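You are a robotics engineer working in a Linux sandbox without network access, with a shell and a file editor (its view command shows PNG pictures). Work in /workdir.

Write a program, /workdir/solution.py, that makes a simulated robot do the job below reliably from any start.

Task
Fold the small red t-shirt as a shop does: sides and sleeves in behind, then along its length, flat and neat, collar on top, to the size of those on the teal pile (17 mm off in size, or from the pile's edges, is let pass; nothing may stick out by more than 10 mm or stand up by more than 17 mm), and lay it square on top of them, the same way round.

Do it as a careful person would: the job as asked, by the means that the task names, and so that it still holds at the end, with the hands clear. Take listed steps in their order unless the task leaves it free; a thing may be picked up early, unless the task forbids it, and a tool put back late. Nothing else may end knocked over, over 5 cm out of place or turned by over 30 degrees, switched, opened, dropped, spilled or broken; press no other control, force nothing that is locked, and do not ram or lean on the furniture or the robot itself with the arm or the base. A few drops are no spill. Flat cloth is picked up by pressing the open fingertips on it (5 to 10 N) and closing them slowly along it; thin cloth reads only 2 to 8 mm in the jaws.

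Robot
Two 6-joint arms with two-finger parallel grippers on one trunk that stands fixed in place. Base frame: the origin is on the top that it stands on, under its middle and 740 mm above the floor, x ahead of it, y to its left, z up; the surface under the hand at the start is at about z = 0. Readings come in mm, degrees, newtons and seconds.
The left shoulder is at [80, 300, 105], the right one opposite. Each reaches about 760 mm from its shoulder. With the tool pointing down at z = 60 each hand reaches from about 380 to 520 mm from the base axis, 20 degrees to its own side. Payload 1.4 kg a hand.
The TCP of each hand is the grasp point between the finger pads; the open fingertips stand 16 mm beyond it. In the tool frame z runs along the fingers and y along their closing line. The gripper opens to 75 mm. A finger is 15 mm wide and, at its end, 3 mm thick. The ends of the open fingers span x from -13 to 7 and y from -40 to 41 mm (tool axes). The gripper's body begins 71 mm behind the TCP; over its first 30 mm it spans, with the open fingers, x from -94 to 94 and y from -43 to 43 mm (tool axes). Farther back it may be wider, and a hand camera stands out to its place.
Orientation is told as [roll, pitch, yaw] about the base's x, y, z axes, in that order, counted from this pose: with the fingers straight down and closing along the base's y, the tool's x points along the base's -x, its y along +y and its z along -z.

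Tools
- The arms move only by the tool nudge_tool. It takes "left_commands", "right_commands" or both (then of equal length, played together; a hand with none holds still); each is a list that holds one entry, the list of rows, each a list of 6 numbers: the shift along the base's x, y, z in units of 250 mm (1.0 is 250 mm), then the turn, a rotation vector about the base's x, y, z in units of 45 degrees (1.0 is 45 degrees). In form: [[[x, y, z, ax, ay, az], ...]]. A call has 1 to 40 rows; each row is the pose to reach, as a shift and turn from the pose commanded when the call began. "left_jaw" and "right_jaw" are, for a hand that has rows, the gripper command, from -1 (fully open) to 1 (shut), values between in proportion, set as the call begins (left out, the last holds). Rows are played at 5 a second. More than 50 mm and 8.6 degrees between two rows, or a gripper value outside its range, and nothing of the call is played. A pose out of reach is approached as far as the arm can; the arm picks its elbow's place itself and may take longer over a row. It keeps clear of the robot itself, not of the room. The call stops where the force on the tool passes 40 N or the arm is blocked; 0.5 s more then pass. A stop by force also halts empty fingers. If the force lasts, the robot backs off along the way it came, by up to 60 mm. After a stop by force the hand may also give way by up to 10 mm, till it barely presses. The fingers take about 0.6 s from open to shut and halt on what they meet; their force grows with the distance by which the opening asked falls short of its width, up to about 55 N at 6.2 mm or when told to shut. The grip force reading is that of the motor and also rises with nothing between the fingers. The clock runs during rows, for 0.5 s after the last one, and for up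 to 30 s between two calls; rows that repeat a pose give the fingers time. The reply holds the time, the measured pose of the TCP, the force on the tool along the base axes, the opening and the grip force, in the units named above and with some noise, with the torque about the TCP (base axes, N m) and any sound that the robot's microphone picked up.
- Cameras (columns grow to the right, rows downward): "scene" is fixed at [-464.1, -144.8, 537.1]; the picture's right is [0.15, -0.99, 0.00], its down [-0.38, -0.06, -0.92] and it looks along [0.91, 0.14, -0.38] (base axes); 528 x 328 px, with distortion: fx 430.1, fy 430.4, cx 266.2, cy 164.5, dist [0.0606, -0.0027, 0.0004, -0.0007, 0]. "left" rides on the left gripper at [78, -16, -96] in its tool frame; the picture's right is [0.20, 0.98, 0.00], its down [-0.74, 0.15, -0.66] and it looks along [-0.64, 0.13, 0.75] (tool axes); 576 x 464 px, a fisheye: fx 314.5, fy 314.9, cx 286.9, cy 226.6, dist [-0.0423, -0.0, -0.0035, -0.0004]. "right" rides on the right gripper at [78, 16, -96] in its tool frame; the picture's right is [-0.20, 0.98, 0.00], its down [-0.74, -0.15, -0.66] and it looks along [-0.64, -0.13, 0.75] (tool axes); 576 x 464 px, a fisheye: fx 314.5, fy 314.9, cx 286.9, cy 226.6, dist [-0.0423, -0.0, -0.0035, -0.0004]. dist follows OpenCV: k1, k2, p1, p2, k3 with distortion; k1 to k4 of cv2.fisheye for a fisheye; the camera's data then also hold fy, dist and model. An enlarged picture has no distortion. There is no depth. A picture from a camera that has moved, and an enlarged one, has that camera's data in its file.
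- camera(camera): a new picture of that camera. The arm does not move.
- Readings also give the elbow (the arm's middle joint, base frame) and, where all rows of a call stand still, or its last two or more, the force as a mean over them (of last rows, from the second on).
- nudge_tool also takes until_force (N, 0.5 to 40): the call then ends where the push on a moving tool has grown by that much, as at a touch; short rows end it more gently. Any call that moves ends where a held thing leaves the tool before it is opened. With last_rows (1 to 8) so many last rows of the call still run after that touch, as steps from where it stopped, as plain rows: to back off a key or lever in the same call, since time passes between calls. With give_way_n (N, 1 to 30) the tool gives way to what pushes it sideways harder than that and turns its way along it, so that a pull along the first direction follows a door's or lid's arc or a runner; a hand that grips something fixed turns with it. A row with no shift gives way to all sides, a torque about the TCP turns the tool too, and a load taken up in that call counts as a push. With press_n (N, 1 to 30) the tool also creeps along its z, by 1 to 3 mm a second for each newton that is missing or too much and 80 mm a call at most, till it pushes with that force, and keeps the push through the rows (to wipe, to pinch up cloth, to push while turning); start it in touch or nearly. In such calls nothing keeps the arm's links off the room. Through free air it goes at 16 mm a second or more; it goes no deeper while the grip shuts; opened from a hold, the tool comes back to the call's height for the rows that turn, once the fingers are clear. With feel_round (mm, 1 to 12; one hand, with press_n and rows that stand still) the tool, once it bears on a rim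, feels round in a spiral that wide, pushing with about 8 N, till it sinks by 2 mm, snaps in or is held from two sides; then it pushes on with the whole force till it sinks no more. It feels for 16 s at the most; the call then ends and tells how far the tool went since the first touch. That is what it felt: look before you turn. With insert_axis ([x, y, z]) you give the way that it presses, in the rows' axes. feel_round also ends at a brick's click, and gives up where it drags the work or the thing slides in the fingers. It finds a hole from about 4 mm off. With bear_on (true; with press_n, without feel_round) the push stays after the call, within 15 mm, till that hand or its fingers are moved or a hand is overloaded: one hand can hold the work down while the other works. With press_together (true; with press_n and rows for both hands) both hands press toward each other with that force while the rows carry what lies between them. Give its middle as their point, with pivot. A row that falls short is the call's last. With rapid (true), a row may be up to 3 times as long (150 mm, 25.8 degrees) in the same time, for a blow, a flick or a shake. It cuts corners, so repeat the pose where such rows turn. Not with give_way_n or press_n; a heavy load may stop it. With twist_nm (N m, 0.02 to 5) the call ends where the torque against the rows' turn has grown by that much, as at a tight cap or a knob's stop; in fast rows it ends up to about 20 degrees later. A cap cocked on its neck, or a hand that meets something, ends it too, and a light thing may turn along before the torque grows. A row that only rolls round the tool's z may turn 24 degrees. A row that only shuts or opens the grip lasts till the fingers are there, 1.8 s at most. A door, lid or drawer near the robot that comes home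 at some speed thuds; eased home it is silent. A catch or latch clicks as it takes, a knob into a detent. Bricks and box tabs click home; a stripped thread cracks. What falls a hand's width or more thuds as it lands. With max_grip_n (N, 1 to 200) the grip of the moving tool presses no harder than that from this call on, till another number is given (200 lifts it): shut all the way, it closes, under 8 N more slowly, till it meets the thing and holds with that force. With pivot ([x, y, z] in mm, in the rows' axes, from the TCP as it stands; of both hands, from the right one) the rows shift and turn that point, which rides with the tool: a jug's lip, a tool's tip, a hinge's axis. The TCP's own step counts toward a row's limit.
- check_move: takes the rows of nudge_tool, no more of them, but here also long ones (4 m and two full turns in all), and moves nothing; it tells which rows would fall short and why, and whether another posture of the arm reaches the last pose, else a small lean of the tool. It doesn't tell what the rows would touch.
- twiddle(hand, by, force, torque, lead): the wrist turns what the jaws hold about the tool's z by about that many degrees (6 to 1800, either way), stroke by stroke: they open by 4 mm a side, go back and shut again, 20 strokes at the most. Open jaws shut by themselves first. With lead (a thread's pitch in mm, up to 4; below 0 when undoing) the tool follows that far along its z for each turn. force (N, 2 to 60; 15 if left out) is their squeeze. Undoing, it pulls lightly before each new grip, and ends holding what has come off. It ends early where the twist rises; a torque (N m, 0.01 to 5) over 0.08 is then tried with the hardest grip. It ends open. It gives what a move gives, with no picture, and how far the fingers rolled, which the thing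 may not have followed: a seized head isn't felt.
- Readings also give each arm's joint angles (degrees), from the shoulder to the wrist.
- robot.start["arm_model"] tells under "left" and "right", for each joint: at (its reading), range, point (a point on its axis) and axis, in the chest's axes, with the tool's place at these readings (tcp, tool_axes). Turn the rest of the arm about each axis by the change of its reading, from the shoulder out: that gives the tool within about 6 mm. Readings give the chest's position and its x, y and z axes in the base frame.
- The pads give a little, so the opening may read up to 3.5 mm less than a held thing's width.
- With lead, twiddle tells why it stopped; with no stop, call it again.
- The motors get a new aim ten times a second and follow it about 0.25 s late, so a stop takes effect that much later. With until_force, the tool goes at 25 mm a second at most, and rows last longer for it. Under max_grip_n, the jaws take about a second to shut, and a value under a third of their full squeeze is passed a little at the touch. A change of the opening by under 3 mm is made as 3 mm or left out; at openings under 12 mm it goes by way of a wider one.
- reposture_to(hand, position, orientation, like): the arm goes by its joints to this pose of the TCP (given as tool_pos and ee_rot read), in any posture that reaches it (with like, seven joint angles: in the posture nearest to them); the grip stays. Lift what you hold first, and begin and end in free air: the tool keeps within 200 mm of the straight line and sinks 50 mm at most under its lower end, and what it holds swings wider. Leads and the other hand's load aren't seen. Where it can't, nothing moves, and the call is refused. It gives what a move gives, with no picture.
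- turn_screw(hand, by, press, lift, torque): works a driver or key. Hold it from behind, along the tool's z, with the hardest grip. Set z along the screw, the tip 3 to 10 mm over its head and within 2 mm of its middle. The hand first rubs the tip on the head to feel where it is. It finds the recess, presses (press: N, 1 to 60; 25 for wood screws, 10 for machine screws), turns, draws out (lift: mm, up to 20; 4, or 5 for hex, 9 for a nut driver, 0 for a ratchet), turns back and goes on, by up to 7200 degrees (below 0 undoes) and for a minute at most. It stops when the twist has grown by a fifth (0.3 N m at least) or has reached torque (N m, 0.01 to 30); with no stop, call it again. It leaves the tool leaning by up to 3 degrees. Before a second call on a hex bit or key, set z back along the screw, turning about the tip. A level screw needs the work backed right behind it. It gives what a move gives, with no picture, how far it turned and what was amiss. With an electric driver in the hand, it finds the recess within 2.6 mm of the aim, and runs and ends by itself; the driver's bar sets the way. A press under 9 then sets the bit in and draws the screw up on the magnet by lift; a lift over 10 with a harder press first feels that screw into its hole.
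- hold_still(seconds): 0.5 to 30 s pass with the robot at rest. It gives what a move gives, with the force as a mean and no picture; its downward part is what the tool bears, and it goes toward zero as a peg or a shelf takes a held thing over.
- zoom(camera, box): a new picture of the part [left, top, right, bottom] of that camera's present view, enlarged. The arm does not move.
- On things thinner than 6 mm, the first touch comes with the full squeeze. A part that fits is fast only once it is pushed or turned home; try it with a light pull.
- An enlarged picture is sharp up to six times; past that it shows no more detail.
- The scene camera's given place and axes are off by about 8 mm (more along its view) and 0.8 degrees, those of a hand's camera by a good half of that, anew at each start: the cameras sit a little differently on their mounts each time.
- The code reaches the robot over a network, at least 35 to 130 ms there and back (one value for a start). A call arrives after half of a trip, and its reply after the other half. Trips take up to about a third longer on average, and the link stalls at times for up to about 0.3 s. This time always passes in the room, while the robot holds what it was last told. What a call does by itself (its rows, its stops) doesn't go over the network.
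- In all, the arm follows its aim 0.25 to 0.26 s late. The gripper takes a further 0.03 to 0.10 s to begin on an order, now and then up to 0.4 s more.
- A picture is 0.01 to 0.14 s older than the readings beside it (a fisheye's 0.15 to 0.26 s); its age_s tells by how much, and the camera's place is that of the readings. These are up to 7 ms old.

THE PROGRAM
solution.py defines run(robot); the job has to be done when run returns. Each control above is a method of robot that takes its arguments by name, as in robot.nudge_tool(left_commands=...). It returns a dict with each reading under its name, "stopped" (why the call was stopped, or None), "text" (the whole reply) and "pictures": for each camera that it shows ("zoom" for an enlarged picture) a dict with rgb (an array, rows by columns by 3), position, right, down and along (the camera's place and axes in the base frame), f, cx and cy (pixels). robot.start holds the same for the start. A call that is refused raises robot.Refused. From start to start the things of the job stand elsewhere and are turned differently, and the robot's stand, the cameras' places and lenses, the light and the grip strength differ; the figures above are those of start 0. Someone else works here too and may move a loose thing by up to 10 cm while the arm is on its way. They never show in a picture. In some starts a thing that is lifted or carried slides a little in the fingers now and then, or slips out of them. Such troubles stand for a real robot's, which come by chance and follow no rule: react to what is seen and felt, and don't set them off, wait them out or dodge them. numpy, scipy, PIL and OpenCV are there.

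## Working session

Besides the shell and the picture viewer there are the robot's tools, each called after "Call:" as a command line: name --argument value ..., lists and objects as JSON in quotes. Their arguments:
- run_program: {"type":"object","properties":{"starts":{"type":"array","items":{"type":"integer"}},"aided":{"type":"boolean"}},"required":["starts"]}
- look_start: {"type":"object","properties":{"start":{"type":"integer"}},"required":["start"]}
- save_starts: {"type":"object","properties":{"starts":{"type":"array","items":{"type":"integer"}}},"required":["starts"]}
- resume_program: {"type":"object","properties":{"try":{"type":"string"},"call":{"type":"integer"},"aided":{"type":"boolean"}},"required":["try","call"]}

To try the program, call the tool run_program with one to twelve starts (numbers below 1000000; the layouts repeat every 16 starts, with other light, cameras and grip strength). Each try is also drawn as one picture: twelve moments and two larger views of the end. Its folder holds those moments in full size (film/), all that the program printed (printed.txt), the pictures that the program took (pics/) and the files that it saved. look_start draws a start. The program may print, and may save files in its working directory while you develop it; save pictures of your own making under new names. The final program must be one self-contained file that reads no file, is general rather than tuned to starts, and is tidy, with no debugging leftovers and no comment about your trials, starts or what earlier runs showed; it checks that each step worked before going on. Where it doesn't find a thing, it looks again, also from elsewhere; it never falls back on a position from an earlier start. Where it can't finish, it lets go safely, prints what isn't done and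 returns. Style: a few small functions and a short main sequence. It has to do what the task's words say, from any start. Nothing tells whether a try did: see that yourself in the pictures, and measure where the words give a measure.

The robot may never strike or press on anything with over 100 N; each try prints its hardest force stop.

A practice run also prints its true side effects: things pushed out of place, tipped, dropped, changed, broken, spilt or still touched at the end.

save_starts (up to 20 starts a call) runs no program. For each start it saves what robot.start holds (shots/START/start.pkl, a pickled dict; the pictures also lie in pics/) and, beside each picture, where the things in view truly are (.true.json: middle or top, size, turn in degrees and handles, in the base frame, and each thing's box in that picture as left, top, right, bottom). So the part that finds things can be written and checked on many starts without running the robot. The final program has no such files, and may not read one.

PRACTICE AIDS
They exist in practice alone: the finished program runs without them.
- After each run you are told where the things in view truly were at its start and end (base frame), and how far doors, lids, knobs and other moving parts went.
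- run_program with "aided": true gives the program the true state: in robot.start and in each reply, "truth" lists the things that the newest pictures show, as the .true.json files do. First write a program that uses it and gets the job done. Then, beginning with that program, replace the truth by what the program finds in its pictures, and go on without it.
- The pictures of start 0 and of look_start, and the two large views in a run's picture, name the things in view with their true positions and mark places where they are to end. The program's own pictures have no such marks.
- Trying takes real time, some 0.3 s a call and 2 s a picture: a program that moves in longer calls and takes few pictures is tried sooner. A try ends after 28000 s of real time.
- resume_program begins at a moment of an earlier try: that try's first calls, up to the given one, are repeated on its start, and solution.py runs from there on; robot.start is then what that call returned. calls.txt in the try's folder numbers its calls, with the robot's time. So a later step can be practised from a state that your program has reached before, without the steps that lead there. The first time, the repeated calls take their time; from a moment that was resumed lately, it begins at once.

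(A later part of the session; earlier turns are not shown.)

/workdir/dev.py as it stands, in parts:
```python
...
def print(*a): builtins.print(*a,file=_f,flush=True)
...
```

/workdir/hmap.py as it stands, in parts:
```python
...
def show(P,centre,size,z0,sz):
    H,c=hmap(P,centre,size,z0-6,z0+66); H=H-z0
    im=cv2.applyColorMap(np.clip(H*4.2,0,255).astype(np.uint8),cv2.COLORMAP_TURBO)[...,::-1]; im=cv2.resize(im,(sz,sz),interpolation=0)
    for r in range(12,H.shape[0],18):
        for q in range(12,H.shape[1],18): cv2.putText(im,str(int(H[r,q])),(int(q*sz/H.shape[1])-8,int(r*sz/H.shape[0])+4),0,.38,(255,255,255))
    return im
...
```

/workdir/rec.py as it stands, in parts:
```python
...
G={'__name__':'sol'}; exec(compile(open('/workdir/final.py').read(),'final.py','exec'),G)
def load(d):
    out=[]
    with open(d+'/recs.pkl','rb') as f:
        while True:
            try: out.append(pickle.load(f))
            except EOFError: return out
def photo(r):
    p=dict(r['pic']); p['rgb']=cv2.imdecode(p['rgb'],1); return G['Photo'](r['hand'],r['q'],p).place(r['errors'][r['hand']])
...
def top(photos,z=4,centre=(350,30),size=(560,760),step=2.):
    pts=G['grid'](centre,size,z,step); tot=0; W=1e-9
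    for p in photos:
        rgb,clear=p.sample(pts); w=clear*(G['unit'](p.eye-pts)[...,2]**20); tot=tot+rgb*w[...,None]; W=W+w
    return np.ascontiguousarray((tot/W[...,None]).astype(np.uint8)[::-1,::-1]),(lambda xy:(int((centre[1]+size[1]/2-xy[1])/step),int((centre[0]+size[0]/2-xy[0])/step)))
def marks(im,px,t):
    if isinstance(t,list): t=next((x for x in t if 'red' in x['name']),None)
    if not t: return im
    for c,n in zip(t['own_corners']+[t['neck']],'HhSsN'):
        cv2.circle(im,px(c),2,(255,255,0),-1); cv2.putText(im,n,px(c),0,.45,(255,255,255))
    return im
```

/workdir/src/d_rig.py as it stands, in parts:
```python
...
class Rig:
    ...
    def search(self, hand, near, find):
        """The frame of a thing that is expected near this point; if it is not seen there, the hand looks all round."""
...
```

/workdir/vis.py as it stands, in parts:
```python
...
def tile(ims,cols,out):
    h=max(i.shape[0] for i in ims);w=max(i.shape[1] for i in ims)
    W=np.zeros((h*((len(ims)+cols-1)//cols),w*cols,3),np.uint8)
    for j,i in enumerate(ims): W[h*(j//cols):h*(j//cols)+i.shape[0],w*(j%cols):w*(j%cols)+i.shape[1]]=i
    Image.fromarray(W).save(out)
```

```bash
cd /workdir && cat src/g_spread.py src/h_fold.py src/i_main.py src/z_dev.py
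```

```text
# ---------------------------------------------------------------- spreading the shirt

MIDDLE, NEAR = 0, 150    # the shirt is laid out about this y, up to this x


def trail(rig, hand, way):
    """Let the shirt hang from this hand and draw it out across the table, leftward for way = 1."""
    here, s = rig.place(hand), SIDE[hand]
    path = [(400, -220 * way, 570), (420, -120 * way, 440), (420, 60 * way, 250), (410, 220 * way, 90)]
    if way == s:
        path[:2] = [(400, -100 * way, 540), (420, -50 * way, 420)]
    rig.carry({hand: [raised(hand, np.r_[here, rig.aim[hand]], max(200, here[2]))] + [(*p, heading(p - base(hand))) for p in path]})
    check_hold(rig, [hand])
    let_go(rig, [hand])


def take_out(rig, deeper):
    """Lift the shirt by the tip that sticks out of the heap, wherever that lies, and draw it out."""
    for hand, near, z in ("right", UNLOADING.origin, 12), ("left", STACKING(0, 120), PILE_TOP):
        shirt = Shirt(rig.look_at(hand, near), z)
        if len(shirt.points) > 2000 and SIDE[hand] * (shirt.points[:, 1].mean() - 150) > 0:
            spot, out = shirt.flap()
            pinch(rig, {hand: grip_at(rig, hand, spot - deeper * along(out), out + 90, tilt=25 * along(out))}, 40, z - 7)
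            return trail(rig, hand, 1)
    raise Failed("the shirt is not in view")


def lay_out(rig, yaws, span, neatly):
    """Stretch the shirt between the hands, let it hang beyond the table's far edge, and draw it onto the table."""
    def move(*legs):
        rig.carry({hand: [(x, MIDDLE + SIDE[hand] * width / 2, z, yaws[hand]) for x, width, z in legs] for hand in HANDS})
        check_hold(rig, HANDS)

    move((400, span - 30, 260), (540, span, 420), (640, span, 410))
    if neatly:
        move((640, span, 200), (500, span, 100), (260, span, 60), (NEAR + 10, span, TOUCH + 14))
        let_go(rig, HANDS, 40, np.array([-22, 0, 22]))
    else:
        move((640, span, 200), (500, span, 100), (250, min(span, 340), 90), (NEAR - 6, min(span, 290), 75))
        let_go(rig, HANDS)


def lay_by_tips(rig, tips, deeper):
    """Pinch across these (spot, heading) tips and lay the shirt out with them pointing apart."""
    twists = {hand: wrap(90 * SIDE[hand] - out) for hand, (_, out) in tips.items()}
    grips = {hand: grip_at(rig, hand, spot - deeper * along(out), out + 90, twists[hand]) for hand, (spot, out) in tips.items()}
    pinch(rig, grips)
    span = min(420, np.linalg.norm(tips["left"][0] - tips["right"][0]) + 20)
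    lay_out(rig, {hand: grips[hand][3] + twists[hand] for hand in HANDS}, span, False)


def lay_by_hem(rig, shirt, hem, deeper):
    """Pinch the hem's corners and lay the shirt out from them."""
    grips, yaws, facing = {}, {}, 1 if abs(hem.angle) < 90 else -1
    for hand in HANDS:
        side = facing * SIDE[hand]
        spot = shirt.edge(shirt.corner(hem, side) + hem.axes @ [40, -24 * side], hem.angle + 180) + hem.axes @ [10 + deeper, 0]
        twist = wrap(90 - 90 * facing - hem.angle)
        grips[hand] = grip_at(rig, hand, spot, hem.angle, twist, hem.axes @ [-6, 8 * side])
        yaws[hand] = grips[hand][3] + twist
    pinch(rig, grips, 28 + 2 * deeper)
    lay_out(rig, yaws, 2 * HALF[0, 1] - 32, True)


def better_hold(rig, state, deeper):
    """One step toward a flat shirt. States: "drawn out" from one hand, "laid" by two, and "flat"."""
    shirt = overview(rig)
    hem = None if state == "drawn out" else shirt.hem()
    if hem:
        note("   FIT", round(fit_outline(shirt.mask)[0], 2), "hem", I(hem.origin), round(hem.angle), shirt.shows_print, len(shirt.points) * 4)
    if state == "stuck" or hem and abs(hem.angle) < 45 and shirt.shows_print:
        spot, out = shirt.tip(shirt.points @ along(-80))
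        pinch(rig, {"right": grip_at(rig, "right", spot - deeper * along(out), out + 90)})
        trail(rig, "right", 1)
        return "drawn out"
    if hem and abs(hem.angle) < 15 and fit_outline(shirt.mask)[0] > (0.66 if state == "laid flat" else 0.84):
        return "flat"
    if hem and abs(abs(hem.angle) - 90) > 45:
        lay_by_hem(rig, shirt, hem, deeper)
        return "laid flat" if abs(hem.angle) < 15 else "laid"
    if hem or state == "drawn out":
        longest = max(range(45, 136, 5), key=lambda angle: np.ptp(shirt.points @ along(angle)))
        tips = {hand: shirt.tip(SIDE[hand] * shirt.points @ along(longest)) for hand in HANDS}
    else:
        tips, apex = {hand: shirt.tip(shirt.points @ along(115 * SIDE[hand])) for hand in HANDS}, shirt.tip(shirt.points[:, 0])
        tips[min(HANDS, key=lambda hand: np.linalg.norm(tips[hand][0] - apex[0]))] = apex
    lay_by_tips(rig, tips, deeper)
    return "laid"


def spread(rig):
    """Lay the shirt out again and again by better corners till it lies flat, face down, with its hem toward the robot."""
    state = "drawn out"
    for _ in range(14):
        try:
            state = insist(better_hold, rig, state)
        except Failed as failure:
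            note("   FAILED", failure)
            state = "drawn out" if release(rig) else "stuck"
        if state == "flat":
            return
    raise Failed("the shirt would not lie flat")


# ---------------------------------------------------------------- folding the sides in

HEM_WIDTH, CHEST_WIDTH = 176, 184
HEM_AT = 95    # the x to which the hem is drawn, so that the shoulders lie on the table


def turn_over(rig, hand, spot, out, goal, deeper):
    """Pinch the edge at this spot, which faces this heading, carry it over in an arc to the goal, and let go."""
    inward = -(10 + deeper) * along(out)
    pinch(rig, {hand: grip_at(rig, hand, spot + inward, out, tilt=6 * along(out))}, 28 + 2 * deeper)
    start, (yaw, *tilt) = rig.place(hand)[:2], rig.aim[hand]
    way = goal - start
    path = [(*start + way * (1 - np.cos(np.pi * k)) / 2, TOUCH + 14 * k + ARC * np.linalg.norm(way) * np.sin(np.pi * k),
             yaw, *tilt + 41 * k * unit(way)) for k in np.linspace(0, 1, 9)[1:]]
    rig.carry({hand: path}, step=32)
    rig.carry({hand: path[-1:]})
    check_hold(rig, [hand])
    let_go(rig, [hand], 28, at(35 * unit(way), 18))


def fold_line(shirt, frame, side, u, width):
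    """The v at which the fold on this side is to lie: half the width from the middle, or all of it from the first fold."""
    if side > 0:
        return width / 2
    return np.mean([frame.local(shirt.edge(frame(u + more, 0), frame.angle + 90))[1] for more in (-20, 0, 20)]) - width


def fold_corner(rig, side, deeper):
    shirt = overview(rig, 5)
    frame = fit_outline(shirt.mask, lambda u, v: v < 60 + 999 * (side > 0))[1]
    out = frame.angle + 90 * side
    spot = shirt.edge(shirt.corner(frame, side) + frame.axes @ [18, -40 * side], out)
    u, v = frame.local(spot)
    line = fold_line(shirt, frame, side, 35, HEM_WIDTH)
    note("   CORNER", I(frame.origin), round(frame.angle), "spot", I([u, v]), "line", round(line))
    turn_over(rig, HANDS[side < 0], spot, out, frame(u + FORWARD, 2 * line - v + side * (2 + deeper)), deeper)


def fold_sleeve(rig, side, deeper):
    shirt = overview(rig, 5)
    frame = fit_outline(shirt.mask, lambda u, v: (u > 250) & (v < 60 + 999 * (side > 0)))[1]
    out = frame.angle + 105 * side
    spot = shirt.edge(frame(330, 130 * side), out)
    u, v = frame.local(spot)
    line = fold_line(shirt, frame, side, 360, CHEST_WIDTH)
    note("   SLEEVE", I(frame.origin), round(frame.angle), "spot", I([u, v]), "line", round(line))
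    turn_over(rig, HANDS[side < 0], spot, out, frame(u, 2 * line - side * (max(abs(v), 190) - 2 - deeper)), deeper)


def pinch_end(rig, way, opening, deeper):
    """Pinch both corners of the far end (way = 1) or the near end (way = -1). Returns the frame between the hands and half their distance."""
    shirt = overview(rig, 8)
    frame = Frame(shirt.points.mean(0), (heading(np.linalg.eigh(np.cov(shirt.points.T))[1][:, 1]) + 90) % 180 - 90)
    grips, last = {}, (way * frame.local(shirt.points)[:, 0]).max()
    u, v = frame.local(shirt.points).T
    note("   STRIP", I([np.ptp(u), np.ptp(v)]), I(frame.origin), round(frame.angle), "edges", *[I([v[abs(u - a) < 3].max(), v[abs(u - a) < 3].min()]) for a in np.linspace(u.min() + 25, u.max() - 45, 6)])
    for hand in HANDS:
        s = SIDE[hand]
        v = frame.local(shirt.edge(frame(way * (last - 50), 0), frame.angle + 90 * s))[1] - (13 + deeper) * s
        u = frame.local(shirt.edge(frame(way * (last - 80), v), frame.angle + 90 - 90 * way))[0] - way * (opening / 2 - 7 + deeper)
        grips[hand] = grip_at(rig, hand, frame(u, v), frame.angle, tilt=frame.axes @ [6 * way, 25 * s])
    pinch(rig, grips, opening + deeper, 6)
    left, right = (rig.place(hand)[:2] for hand in HANDS)
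    return Frame((left + right) / 2, frame.angle), np.linalg.norm(left - right) / 2


def sweep(rig, frame, half, legs, step=32):
    """Carry both hands, half their distance to either side of the frame's u axis, through these (u, z, lean toward u)."""
    rig.carry({hand: [(*frame(u, SIDE[hand] * half), z, rig.aim[hand][0], *frame.axes @ [lean, 33 * SIDE[hand]]) for u, z, lean in legs]
               for hand in HANDS}, step=step)
    check_hold(rig, HANDS)


def draw_in(rig, deeper):
    """Draw the shirt toward the robot by its folded hem."""
    half = pinch_end(rig, -1, 30, deeper)[1] + 4
    rig.carry({hand: [(HEM_AT + 10, MIDDLE + SIDE[hand] * half, TOUCH + 12, *rig.aim[hand])] for hand in HANDS}, step=20)
    check_hold(rig, HANDS)
    let_go(rig, HANDS, 30)


def fold_sides(rig):
    steps = {"A": [(fold_corner, 1), (fold_corner, -1), (draw_in,), (fold_sleeve, 1), (fold_sleeve, -1)],
             "B": [(fold_corner, 1), (fold_sleeve, 1), (fold_corner, -1), (fold_sleeve, -1), (draw_in,)]}[ORDER]
    for step, *arguments in steps:
        insist(step, rig, *arguments)


# ---------------------------------------------------------------- onto the pile

def fold_onto(rig, pile, deeper):
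    """Lift the strip by its shoulders, lay its lower half on the pile going away, and bring the collar back over the hem."""
    hold, half = pinch_end(rig, 1, 40, deeper)
    half += 8
    sweep(rig, hold, half, [(-30, 120, 0), (-130, 300, 0), (-170, 480, 0)])
    for legs in ([(-43, 460, 0)], [(-43, 460, 0)], [(-48, 410, 0), (47, 325, 0)], [(157, 240, 0), (147, 215, 0)],
                 [(47, 150, -10), (-43, 70, -25)], [(-75, 42, -30)], [(-75, 42, -30)]):
        sweep(rig, pile, half, [(u, PILE_TOP + z, lean) for u, z, lean in legs], 25)
    let_go(rig, HANDS, 28, at(-35 * along(pile.angle), 18))


def inspect_pack(rig, pile):
    """How far the folded shirt's four edges lie outside the pile's, and its lumps as (height, spot), highest first."""
    photos = rig.look_at("left", pile.origin, (-50, -33, -16, 1))
    shirt = Shirt(photos, PILE_TOP + 15)
    if len(shirt.points) < 2000:
        raise Failed("the shirt is not on the pile")
    local = pile.local(shirt.points)
    points = grid(pile.origin, (300, 300), 0)[..., :2]
    height = heights(photos, pile.origin, (300, 300), PILE_TOP + np.arange(0, 72, 1.5)) - PILE_TOP
    height[(np.abs(pile.local(points)) > PILE / 2 - 14).any(-1)] = 0
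    lumps = []
    note("   PACK", I(np.r_[-local.min(0), local.max(0)] - np.tile(PILE / 2, 2)), "height", I(np.percentile(height[height > 0], [10, 50, 90, 99, 100])))
    while height.max() > LUMP:
        lumps.append((height.max(), points[np.unravel_index(height.argmax(), height.shape)]))
        height[np.linalg.norm(points - lumps[-1][1], axis=-1) < 35] = 0
    return np.r_[-local.min(0), local.max(0)] - np.tile(PILE / 2, 2), lumps


def pat(rig, spots):
    """Press the cloth on the pile flat at these spots."""
    stops = [grip_at(rig, "left", spot, 90) for spot in spots]
    rig.go({"left": [raised("left", stops[0], 190)]}, jaws=26)
    for stop in stops:
        rig.carry({"left": [raised("left", stop, PILE_TOP + z) for z in (85, 30)]})
        rig.stay(["left"], rows=3, press_n=8)
        rig.carry({"left": [raised("left", stop, PILE_TOP + 85)]})
    rig.carry({"left": [raised("left", stops[-1], 190)]})


def stack(rig, pile):
    """Fold the strip onto the pile, pat it flat, and check how it lies."""
    insist(fold_onto, rig, pile)
    for _ in range(3):
        edges, lumps = inspect_pack(rig, pile)
        if not lumps:
            break
        pat(rig, [spot for _, spot in lumps[:4]])
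    else:
        inspect_pack(rig, pile)


# ---------------------------------------------------------------- the job

def run(robot):
    global ORDER, FORWARD, ARC, LUMP
    ORDER, FORWARD, ARC, LUMP = "AB"[START % 2], [0, 14, 7][START % 3], [0.4, 0.3][START // 2 % 2], 35
    note("   VARIANT", ORDER, FORWARD, ARC)
    rig = Rig(robot)
    calibrate(rig)
    basket_home = move_basket(rig, (330, -170), UNLOADING)
    pile_home, pile = clear_pile(rig, (290, 500))
    insist(take_out, rig)
    move_basket(rig, UNLOADING.origin, PARKING)
    spread(rig)
    fold_sides(rig)
    pile = move_pile(rig, rig.search("left", pile.origin, find_pile), STACKING, 18, 8)
    stack(rig, pile)
    return_pile(rig, pile, pile_home)
    move_basket(rig, PARKING.origin, basket_home)
    rig.withdraw(HANDS)


# ================= development harness
import os, pickle, time, traceback, inspect
START = int(os.getcwd().split("start")[-1])
_log = open("log.txt", "w"); _recs = []; _t0 = time.time(); _n = [0]
def I(v): return ",".join(str(int(round(x))) for x in v)
def note(*a): print(*a, file=_log, flush=True)
def _where(): return "/".join(f.function for f in inspect.stack(0)[::-1] if f.filename.endswith("solution.py") and f.function[0] not in "_<" and f.function not in ("run", "follow", "look", "go", "carry", "stay", "photo", "nudge"))
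def _truth(r):
    for t in r.get("truth") or []:
        if "red" in t["name"]: return t
_nudge, _photo, _run = Rig.nudge, Rig.photo, run
SCENE = True
def _nt(t):
    if t: note("   truth", *[I(c) for c in t["own_corners"]], "neck", I(t["neck"]), "open", t["lies_open"], "top", t["top_z"])
def _save(rec):
    with open("recs.pkl", "ab") as f: pickle.dump(rec, f)
def _nudge2(self, rows, jaws=None, **o):
    t = time.time(); _n[0] += 1; _nudge(self, rows, jaws, **o); r = self.state
    note(f"#{_n[0]} t={r['time']:.0f} real {time.time()-t:.0f}/{time.time()-_t0:.0f} {_where()} n={len(list(rows.values())[0])}",
         *[f"| {h[0]} {I(self.place(h))} {I(r[h+'_ee_rot'])} F{I(r[h+'_force'])} w{r[h+'_width']:.1f} g{r[h+'_grip_force']:.0f}" for h in rows], r["stopped"] or "")
    ex = [l for l in r["text"].split("\n") if not l.startswith(("time", "left_", "right_", "chest", "left joints", "right joints", "stops so"))]
    if ex: note("   TEXT", str(ex)[:300])
    if SCENE and any(self.holds(h) for h in HANDS) and max(self.place(h)[2] for h in HANDS if self.holds(h)) > 60 and "pinch" not in _where() and len(list(rows.values())[0]) > 1:
        _n[0] += 1; p = self.robot.camera(camera="scene"); _save(dict(n=_n[0], scene=cv2.imencode(".jpg", p["pictures"]["scene"]["rgb"])[1], where=_where(), truth=_truth(p))); _nt(_truth(p))
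def _photo2(self, hand):
    _n[0] += 1; r = self.robot.camera(camera=hand); pic = dict(r["pictures"][hand])
    photo = Photo(hand, self.reading(hand), pic).place(self.errors[hand])
    pic["rgb"] = cv2.imencode(".png", pic["rgb"])[1]
    _save(dict(n=_n[0], hand=hand, q=photo.q, pic=pic, errors=self.errors, where=_where(), truth=r.get("truth"), places={h: self.place(h) for h in HANDS}))
    t = _truth(r)
    if "calibrate" not in _where(): _nt(t)
    return photo
_pinch, _let_go = pinch, let_go
def _close(rig, hands, tag):
    for h in hands:
        _n[0] += 1; p = rig.robot.camera(camera=h); _save(dict(n=_n[0], close=cv2.imencode(".jpg", p["pictures"][h]["rgb"])[1], hand=h, tag=tag, where=_where(), truth=_truth(p)))
    _nt(_truth(p))
def pinch(rig, grips, *a, **k):
    _save(dict(n=_n[0], grips={h: (g[:2], g[3]) for h, g in grips.items()})); _pinch(rig, grips, *a, **k)
    if SCENE and any(w in _where() for w in ("fold", "stack", "hem", "flip")): _close(rig, grips, "pinched")
def let_go(rig, hands, *a, **k):
    if SCENE and any(w in _where() for w in ("fold", "stack", "hem", "flip")): _close(rig, hands, "placed")
    _let_go(rig, hands, *a, **k)
Rig.nudge, Rig.photo = _nudge2, _photo2
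def run(robot):
    try: _run(robot)
    except Exception as e: note('EXC', repr(e), [f'{f.name}:{f.lineno}' for f in traceback.extract_tb(e.__traceback__)]); print("EXC", repr(e)[:100])
```

```bash
cd /workdir && cat story.py sh.py lg.sh chk.py; python3 story.py 027 fold 250 35 41
```

```text
"""story.py RUN FILTER size start...: one row of top views per start (FILTER: regex on where)"""
from rec import *
import re
def story(d,pat,sz,scenes=False,close=False,view=((350,10),(600,600))):
    R=load(d); ims=[]; i=0; name=d.split('start')[1]
    while i<len(R):
        r=R[i]; i+=1
        if 'where' not in r: continue
        ok=re.search(pat,r['where'])
        if 'scene' in r and scenes and ok:
            im=scene(r); im=cv2.resize(im[:,100:428],(sz,sz)); cv2.putText(im,str(r['n']),(2,12),0,.45,(255,255,0)); ims.append(im)
        elif 'close' in r and close and ok:
            im=cv2.resize(cv2.imdecode(r['close'],1)[90:390,138:438],(sz,sz)); cv2.putText(im,f"{name}:{r['n']} {r['hand'][0]} {r['tag']}",(2,12),0,.45,(255,255,0)); ims.append(im)
        elif 'pic' in r and 'calib' not in r['where'] and 'basket' not in r['where']:
            g=[r]
            while i<len(R) and 'pic' in R[i] and R[i]['where']==r['where'] and (R[i]['n']==g[-1]['n']+1 or 'pile' in r['where']): g.append(R[i]); i+=1
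            if not ok: continue
            c,size,z=*view,5
            if 'take_out' in r['where']: c,size,z=(232,-330),(320,320),12
            if 'pile' in r['where']: c,size,z=np.load('v/piles.npy')[int(name)%16][:2],(420,420),45
            im,px=top([photo(x) for x in g],z=z,centre=c,size=size,step=size[0]/sz); marks(im,px,r['truth'] or g[-1]['truth'])
            j=i
            if j<len(R) and 'grips' in R[j]:
                for h,(spot,yaw) in R[j]['grips'].items():
                    cv2.line(im,px(spot-18*G['along'](yaw+90)),px(spot+18*G['along'](yaw+90)),(0,255,0) if h=='left' else (0,200,255),2)
            cv2.putText(im,f"{name}:{r['n']}",(2,12),0,.45,(0,0,0)); ims.append(im)
    return ims
if __name__=='__main__':
    run,pat,sz=sys.argv[1:4]; o=os.environ.get('O','')
    S=[story(sorted(glob.glob(f'runs/{run}_*start{s}'))[-1],pat,int(sz),'s' in o,'c' in o) for s in sys.argv[4:]]; n=min(max(map(len,S)),1800//int(sz))
    vis.tile([x for s in S for x in s+[np.zeros((9,9,3),np.uint8)]*(-len(s)%n)],n,os.environ.get('F','v/a.png'))
"""sh.py RUN [size]: top views + height maps of each overview, scene pics and close-ups"""
from hmap import *
import re
def views(d,sz,pat='.',z0=0,w=340):
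    R=load(d); ims=[]
    for i,r in enumerate(R):
        if not re.search(pat,r.get('where','')) or 'where' not in r: continue
        if 'pic' in r and r['hand']=='left' and i+1<len(R) and 'pic' in R[i+1] and R[i+1]['hand']=='right' and 'calib' not in r['where']:
            P=[photo(r),photo(R[i+1])]; S=G['Shirt'](P,20)
            if not len(S.points): continue
            c=(S.points.min(0)+S.points.max(0))/2; W=max(w,np.ptp(S.points,axis=0).max()+40)
            t=next((x for x in (r['truth'] or []) if 'red' in x['name']),None); z=t['centre'][2] if t else 20
            im,px=top(P,z+4,c,(W,W),W/sz); marks(im,px,t); cv2.putText(im,f"{d.split('/')[1]}:{r['n']} top {t and t['top_z']}",(2,12),0,.45,(0,0,0)); ims.append(im)
            if 'h' in O and W==w: ims.append(show(P,c,(W,W),42*(z>42),sz))
        elif 'scene' in r and 's' in O: im=scene(r); ims.append(cv2.resize(im[:,100:428],(sz,sz)))
        elif 'close' in r and 'c' in O: ims.append(cv2.resize(cv2.imdecode(r['close'],1)[30:430,88:488],(sz,sz)))
    return ims
O=os.environ.get('O','h')
if __name__=='__main__':
    sz=int(sys.argv[1]); ims=[]
    for a in sys.argv[2:]:
        for d in sorted(glob.glob(f'runs/{a}*')): ims+=views(d,sz,os.environ.get('P','.'))[int(os.environ.get('K',0)):]
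    vis.tile(ims,min(len(ims),1800//sz),'v/a.png')
#!/bin/sh
cat runs/$1*/log.txt | cut -c1-200 | sed 's/real [0-9/]* //' | awk '$1=="truth"{if($0!=p)print; p=$0; next}{print}' | grep -E "${2:-.}"
from rec import *
for d in sorted(glob.glob(f'runs/{sys.argv[1]}_*')):
    seq={'basket':[],'teal':[]}
    for r in load(d):
        if isinstance(r.get('truth'),list):
            for t in r['truth']:
                for k in seq:
                    if k in t['name'] and t['centre'][2]>20:
                        v=(int(t['centre'][0]),int(t['centre'][1]),int(t['yaw']))
                        if not seq[k] or np.abs(np.array(v)-seq[k][-1][1]).max()>2: seq[k].append((r['n'],v))
    print(d[9:],*[f"{k}: "+' '.join(f"#{n}:{a},{b},{c}" for n,(a,b,c) in s) for k,s in seq.items()])
```

View /workdir/v/a.png

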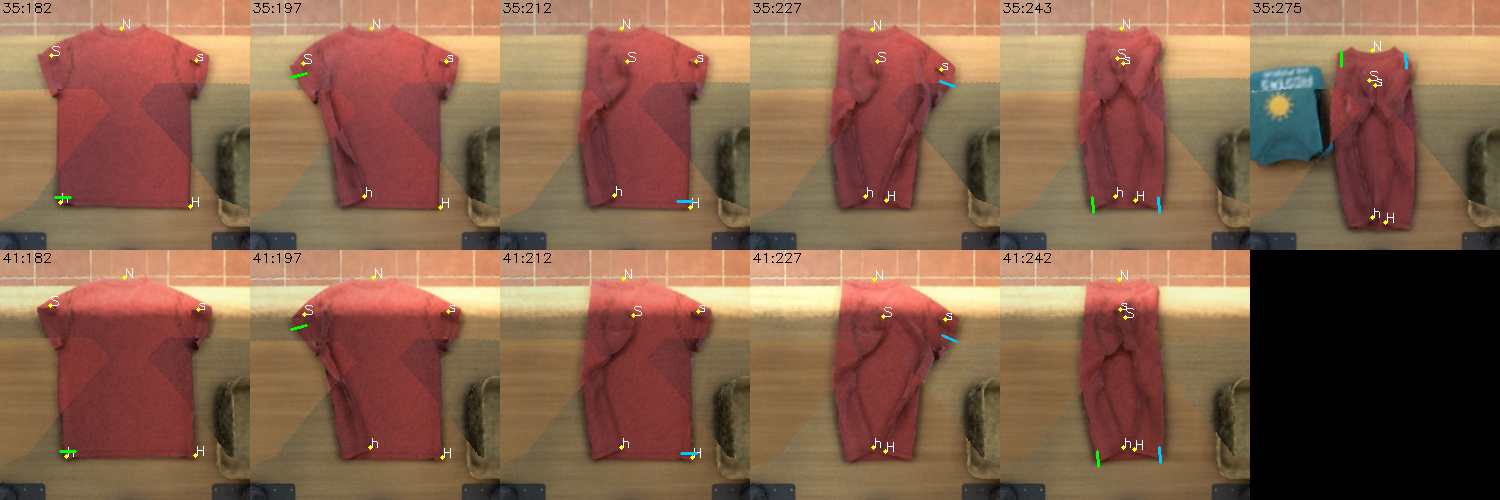

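```bash
cd /workdir && grep -E "push_pile|PILE" runs/027_start35/log.txt | cut -c1-170 | sed 's/real [0-9/]* //' | head -50; cat rec.py hmap.py; ls runs/027_start35 runs/027_start35/film; O=hsc P=stack python3 sh.py 300 027_start35
```

```text
   PILE 371,454 80 184,217
   PILE 371,453 80 185,218
#264 t=448 move_pile/push_pile n=14 | l 387,581,102 -9,2,76 F-2,-1,0 w75.0 g0 
#265 t=450 move_pile/push_pile n=6 | l 383,561,34 -2,10,76 F3,3,1 w75.0 g0 
#266 t=453 move_pile/push_pile n=15 | l 369,316,28 -2,12,87 F-2,1,0 w75.0 g0 
#267 t=455 move_pile/push_pile n=6 | l 363,336,187 -9,11,85 F1,0,-1 w75.0 g0 
   PILE 365,212 6 217,187
   PILE 379,208 6 247,223
#375 t=624 return_pile/move_pile/push_pile n=29 | l 381,75,105 6,7,-86 F5,-6,1 w75.0 g0 
#376 t=626 return_pile/move_pile/push_pile n=6 | l 378,103,26 -1,12,-86 F4,-3,1 w75.0 g0 
#377 t=629 return_pile/move_pile/push_pile n=15 | l 357,341,38 3,10,-99 F2,-4,6 w74.9 g0 
#378 t=631 return_pile/move_pile/push_pile n=6 | l 338,330,180 1,14,-98 F1,0,0 w75.0 g0 
   PILE 394,439 80 235,252
   PILE 394,439 81 236,251
import pickle,cv2,numpy as np,sys,os,glob
sys.path.insert(0,'/workdir')
import vis
G={'__name__':'sol'}; exec(compile(open('/workdir/final.py').read(),'final.py','exec'),G)
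def load(d):
    out=[]
    with open(d+'/recs.pkl','rb') as f:
        while True:
            try: out.append(pickle.load(f))
            except EOFError: return out
def photo(r):
    p=dict(r['pic']); p['rgb']=cv2.imdecode(p['rgb'],1); return G['Photo'](r['hand'],r['q'],p).place(r['errors'][r['hand']])
def scene(r): return cv2.imdecode(r['scene'],1)
def top(photos,z=4,centre=(350,30),size=(560,760),step=2.):
    pts=G['grid'](centre,size,z,step); tot=0; W=1e-9
    for p in photos:
        rgb,clear=p.sample(pts); w=clear*(G['unit'](p.eye-pts)[...,2]**20); tot=tot+rgb*w[...,None]; W=W+w
    return np.ascontiguousarray((tot/W[...,None]).astype(np.uint8)[::-1,::-1]),(lambda xy:(int((centre[1]+size[1]/2-xy[1])/step),int((centre[0]+size[0]/2-xy[0])/step)))
def marks(im,px,t):
    if isinstance(t,list): t=next((x for x in t if 'red' in x['name']),None)
    if not t: return im
    for c,n in zip(t['own_corners']+[t['neck']],'HhSsN'):
        cv2.circle(im,px(c),2,(255,255,0),-1); cv2.putText(im,n,px(c),0,.45,(255,255,255))
    return im
from rec import *
def hmap(P,centre,size,z0=0,z1=70,step=2.,win=4):
    zs=np.arange(z0,z1,1.5); C=[]
    for z in zs:
        pts=G['grid'](centre,size,z,step); F=[]
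        for p in P:
            rgb,cl=p.sample(pts); g=np.log(rgb.sum(-1)+20); g=cv2.GaussianBlur(g,(0,0),.5)-cv2.GaussianBlur(g,(0,0),2.5)
            g=g/np.sqrt(cv2.GaussianBlur(g*g,(0,0),2)+2e-5); F.append(g*cl)
        s=sum(F[i]*F[j] for i in range(len(F)) for j in range(i))
        C.append(cv2.GaussianBlur(s,(0,0),win))
    C=np.array(C); return zs[C.argmax(0)][::-1,::-1],C.max(0)[::-1,::-1]
def show(P,centre,size,z0,sz):
    H,c=hmap(P,centre,size,z0-6,z0+66); H=H-z0
    im=cv2.applyColorMap(np.clip(H*4.2,0,255).astype(np.uint8),cv2.COLORMAP_TURBO)[...,::-1]; im=cv2.resize(im,(sz,sz),interpolation=0)
    for r in range(12,H.shape[0],18):
        for q in range(12,H.shape[1],18): cv2.putText(im,str(int(H[r,q])),(int(q*sz/H.shape[1])-8,int(r*sz/H.shape[0])+4),0,.38,(255,255,255))
    return im
if __name__=='__main__':
    ims=[]
    for s,n,c,w in ((21,131,(340,10),480),(21,152,(440,10),320)):
        R=[r for r in load(f'runs/017_start{s}') if 'pic' in r and r['n'] in (n,n+1)]; P=[photo(r) for r in R]
        ims+=[top(P,15,c,(w,w),w/450)[0],show(P,c,(w,w),0,450)]
    vis.tile(ims,4,'v/a.png')
runs/027_start35:
calls.txt
film
film.png
log.txt
pics
printed.txt
recs.pkl
solution.py

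runs/027_start35/film:
00_0s.png
01_44s.png
02_84s.png
03_124s.png
04_172s.png
05_236s.png
06_268s.png
07_354s.png
08_488s.png
09_501s.png
10_557s.png
11_656s.png
```

View /workdir/v/a.png

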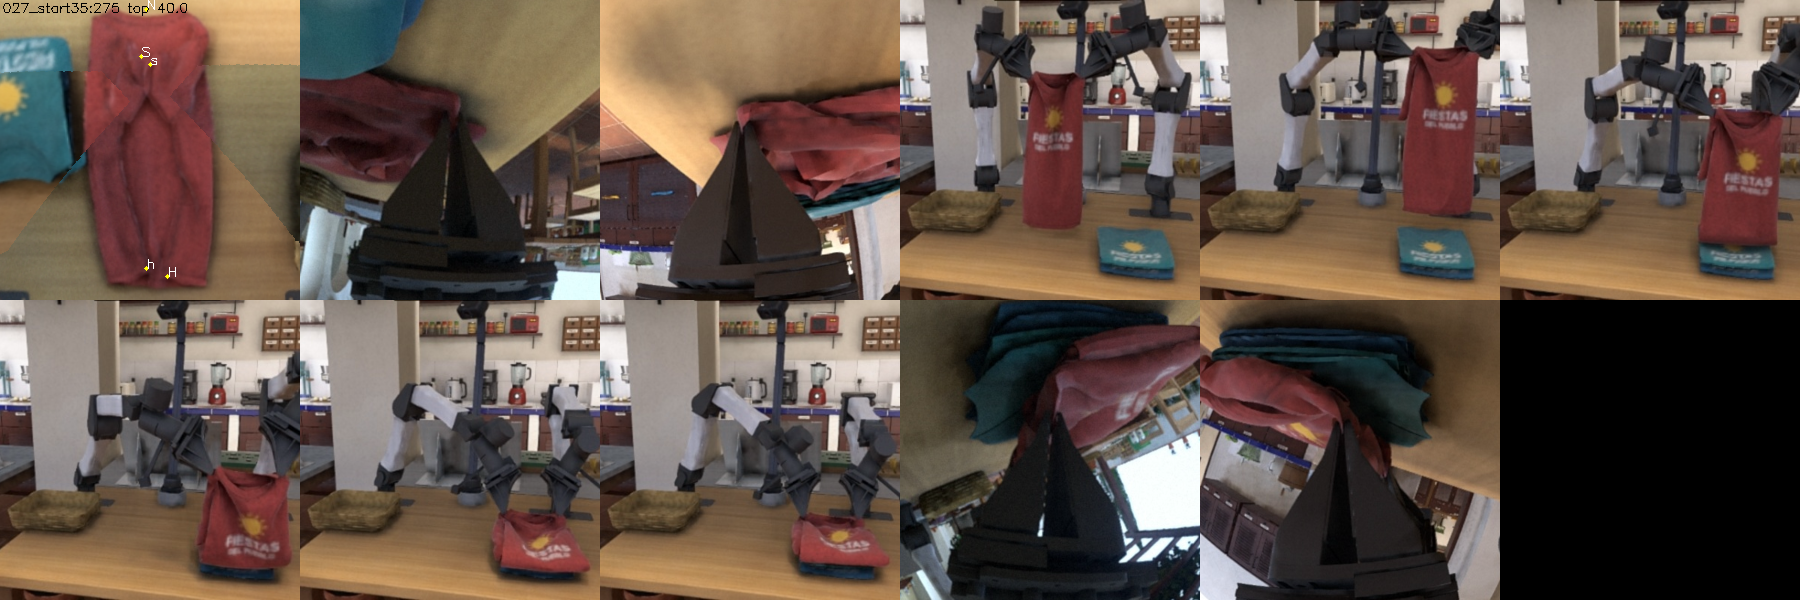

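```bash
cd /workdir && cat > pk.py <<'EOF'
"""pk.py SIZE RUNPREFIX...: top view + height map of each look at the pile (P=regex on where)"""
from hmap import *
import re
sz=int(sys.argv[1]); ims=[]; pat=os.environ.get('P','inspect'); last=os.environ.get('L')
for a in sys.argv[2:]:
  for d in sorted(glob.glob(f'runs/{a}*')):
    R=[r for r in load(d) if 'pic' in r and re.search(pat,r['where'])]; groups=[]
    for r in R:
        if groups and r['n']-groups[-1][-1]['n']<=3 and r['where']==groups[-1][-1]['where']: groups[-1].append(r)
        else: groups.append([r])
    for g in (groups[-1:] if last else groups):
        P=[photo(r) for r in g]; pts=G['grid']((320,420),(700,900),50); m=G['patch'](G['vote'](P,pts,G['is_teal'])[0]|G['vote'](P,pts,G['is_red'])[0]*('inspect' in pat or 'return' in pat))
        if not m.any(): continue
        c=pts[m][:,:2].mean(0); T=next((r['truth'] for r in g[::-1] if r['truth']),None); t=next((x for x in (T or []) if 'red' in x['name']),None)
        im,px=top(P,55,c,(320,320),320/sz); marks(im,px,t); cv2.putText(im,f"{d.split('start')[1]}:{g[0]['n']} top {t and t['top_z']}",(2,12),0,.45,(0,0,0)); ims.append(im)
        if 'h' in os.environ.get('O','h'): ims.append(show(P,c,(320,320),42,sz))
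vis.tile(ims,min(len(ims),1800//sz),'v/a.png')
EOF
python3 pk.py 300 027_start35; python3 - <<'EOF'
from rec import *
R=[r for r in load('runs/027_start35') if isinstance(r.get('truth'),list)]
for t in R[-1]['truth']: print(t)
EOF
```

```text
{'name': 'small red t-shirt', 'centre': [418.0, 448.0, 52.0], 'corners': [[298.0, 377.0, 53.0], [499.0, 344.0, 38.0], [521.0, 540.0, 43.0], [307.0, 551.0, 50.0]], 'top_z': 81.0, 'own_corners': [[327.0, 405.0, 45.0], [343.0, 505.0, 45.0], [396.0, 503.0, 51.0], [425.0, 396.0, 51.0]], 'lies_open': 0.31, 'neck': [293.0, 470.0, 43.0]}
{'name': 'folded teal t-shirt', 'centre': [381.0, 440.0, 31.0], 'size': [189.0, 229.0, 21.0], 'yaw': 79.0, 'tilt': 0, 'foot_top_z': [21.0, 42.0]}
{'name': 'folded teal t-shirt', 'centre': [376.0, 396.0, 10.0], 'size': [189.0, 229.0, 21.0], 'yaw': 74.0, 'tilt': 0, 'foot_top_z': [-2.0, 22.0]}
{'name': 'shallow washing basket', 'centre': [232.0, -328.0, 28.0], 'size': [235.0, 215.0, 55.0], 'yaw': 91.0, 'tilt': 0, 'foot_top_z': [0.0, 55.0]}
```

View /workdir/v/a.png

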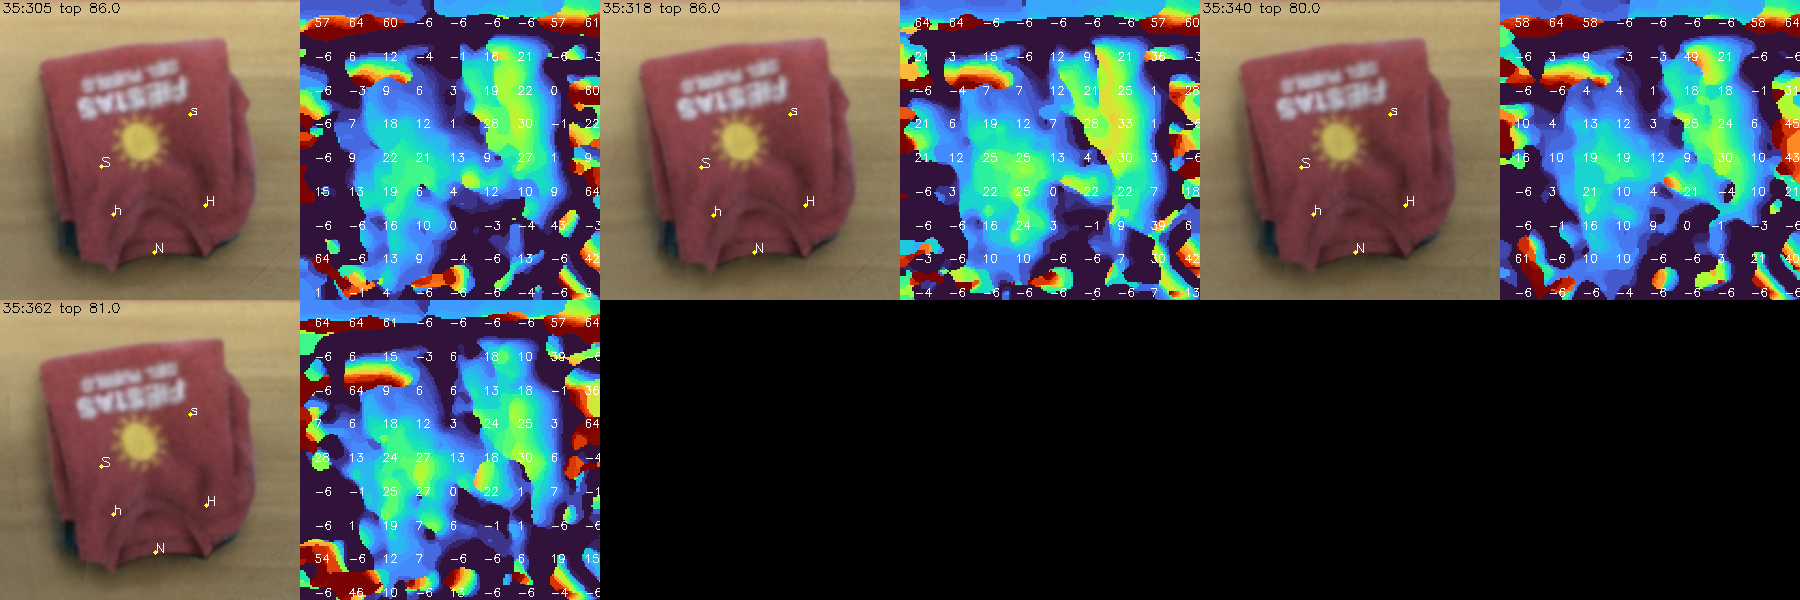

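View /workdir/runs/027_start35/film.png

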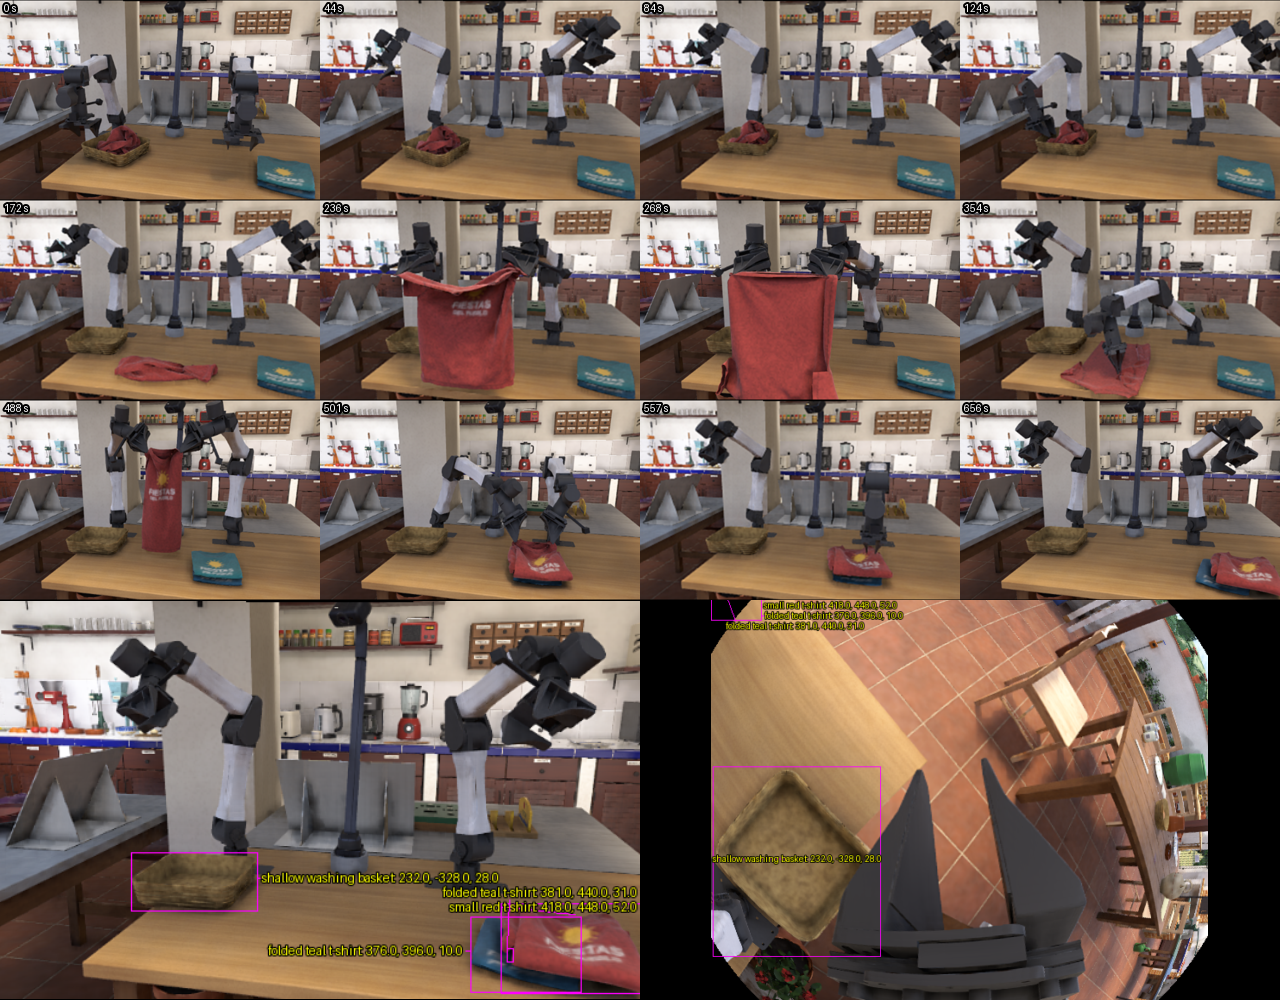

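```bash
cd /workdir && python3 story.py 027 take_out 200 32 33 34 35 36 37 38 39 40 41 42 43 && python3 - <<'EOF'
import cv2,numpy as np
im=cv2.imread('v/a.png'); print(im.shape)
n=im.shape[1]//200; t=[im[r*200:(r+1)*200,:200] for r in range(im.shape[0]//200)]
t=[cv2.resize(x,(300,300)) for x in t]
cv2.imwrite('v/a.png',np.vstack([np.hstack(t[:6]),np.hstack(t[6:12])]))
EOF
for s in 32 33 34 35 36 37 38 39 40 41 42 43; do echo $s $(grep -E "take_out/pinch" runs/027_start$s/log.txt | grep -v let_go | grep -E "g[0-9]{2}|w0\.|w[0-9]\.[0-9]" | sed 's/.*| r //' | cut -d' ' -f1,4 | tr '\n' ';'); done
```

```text
(2400, 1800, 3)
32 247,-359,60 w0.0;252,-358,58 w0.0;262,-357,57 w0.0;
33 249,-362,62 w0.0;249,-362,60 w0.0;260,-366,59 w0.0;
34 245,-360,61 w0.0;249,-363,61 w0.0;252,-360,58 w1.6;
35 245,-364,61 w0.0;243,-361,59 w0.0;250,-355,56 w1.6;
36 243,-363,63 w0.0;244,-365,62 w0.0;240,-362,60 w0.0;
37 248,-362,62 w0.0;245,-355,58 w0.0;258,-354,57 w0.0;
38 248,-355,59 w0.0;248,-348,57 w0.0;261,-346,55 w1.1;
39 244,-361,60 w0.0;255,-366,59 w0.0;257,-363,57 w1.5;
40 250,-355,59 w0.0;256,-352,57 w0.0;266,-350,56 w1.5;
41 244,-360,61 w0.0;249,-360,60 w0.0;255,-355,57 w2.0;
42 243,-362,62 w0.0;
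43 244,-364,60 w0.0;252,-367,59 w0.0;248,-362,57 w1.0;
```

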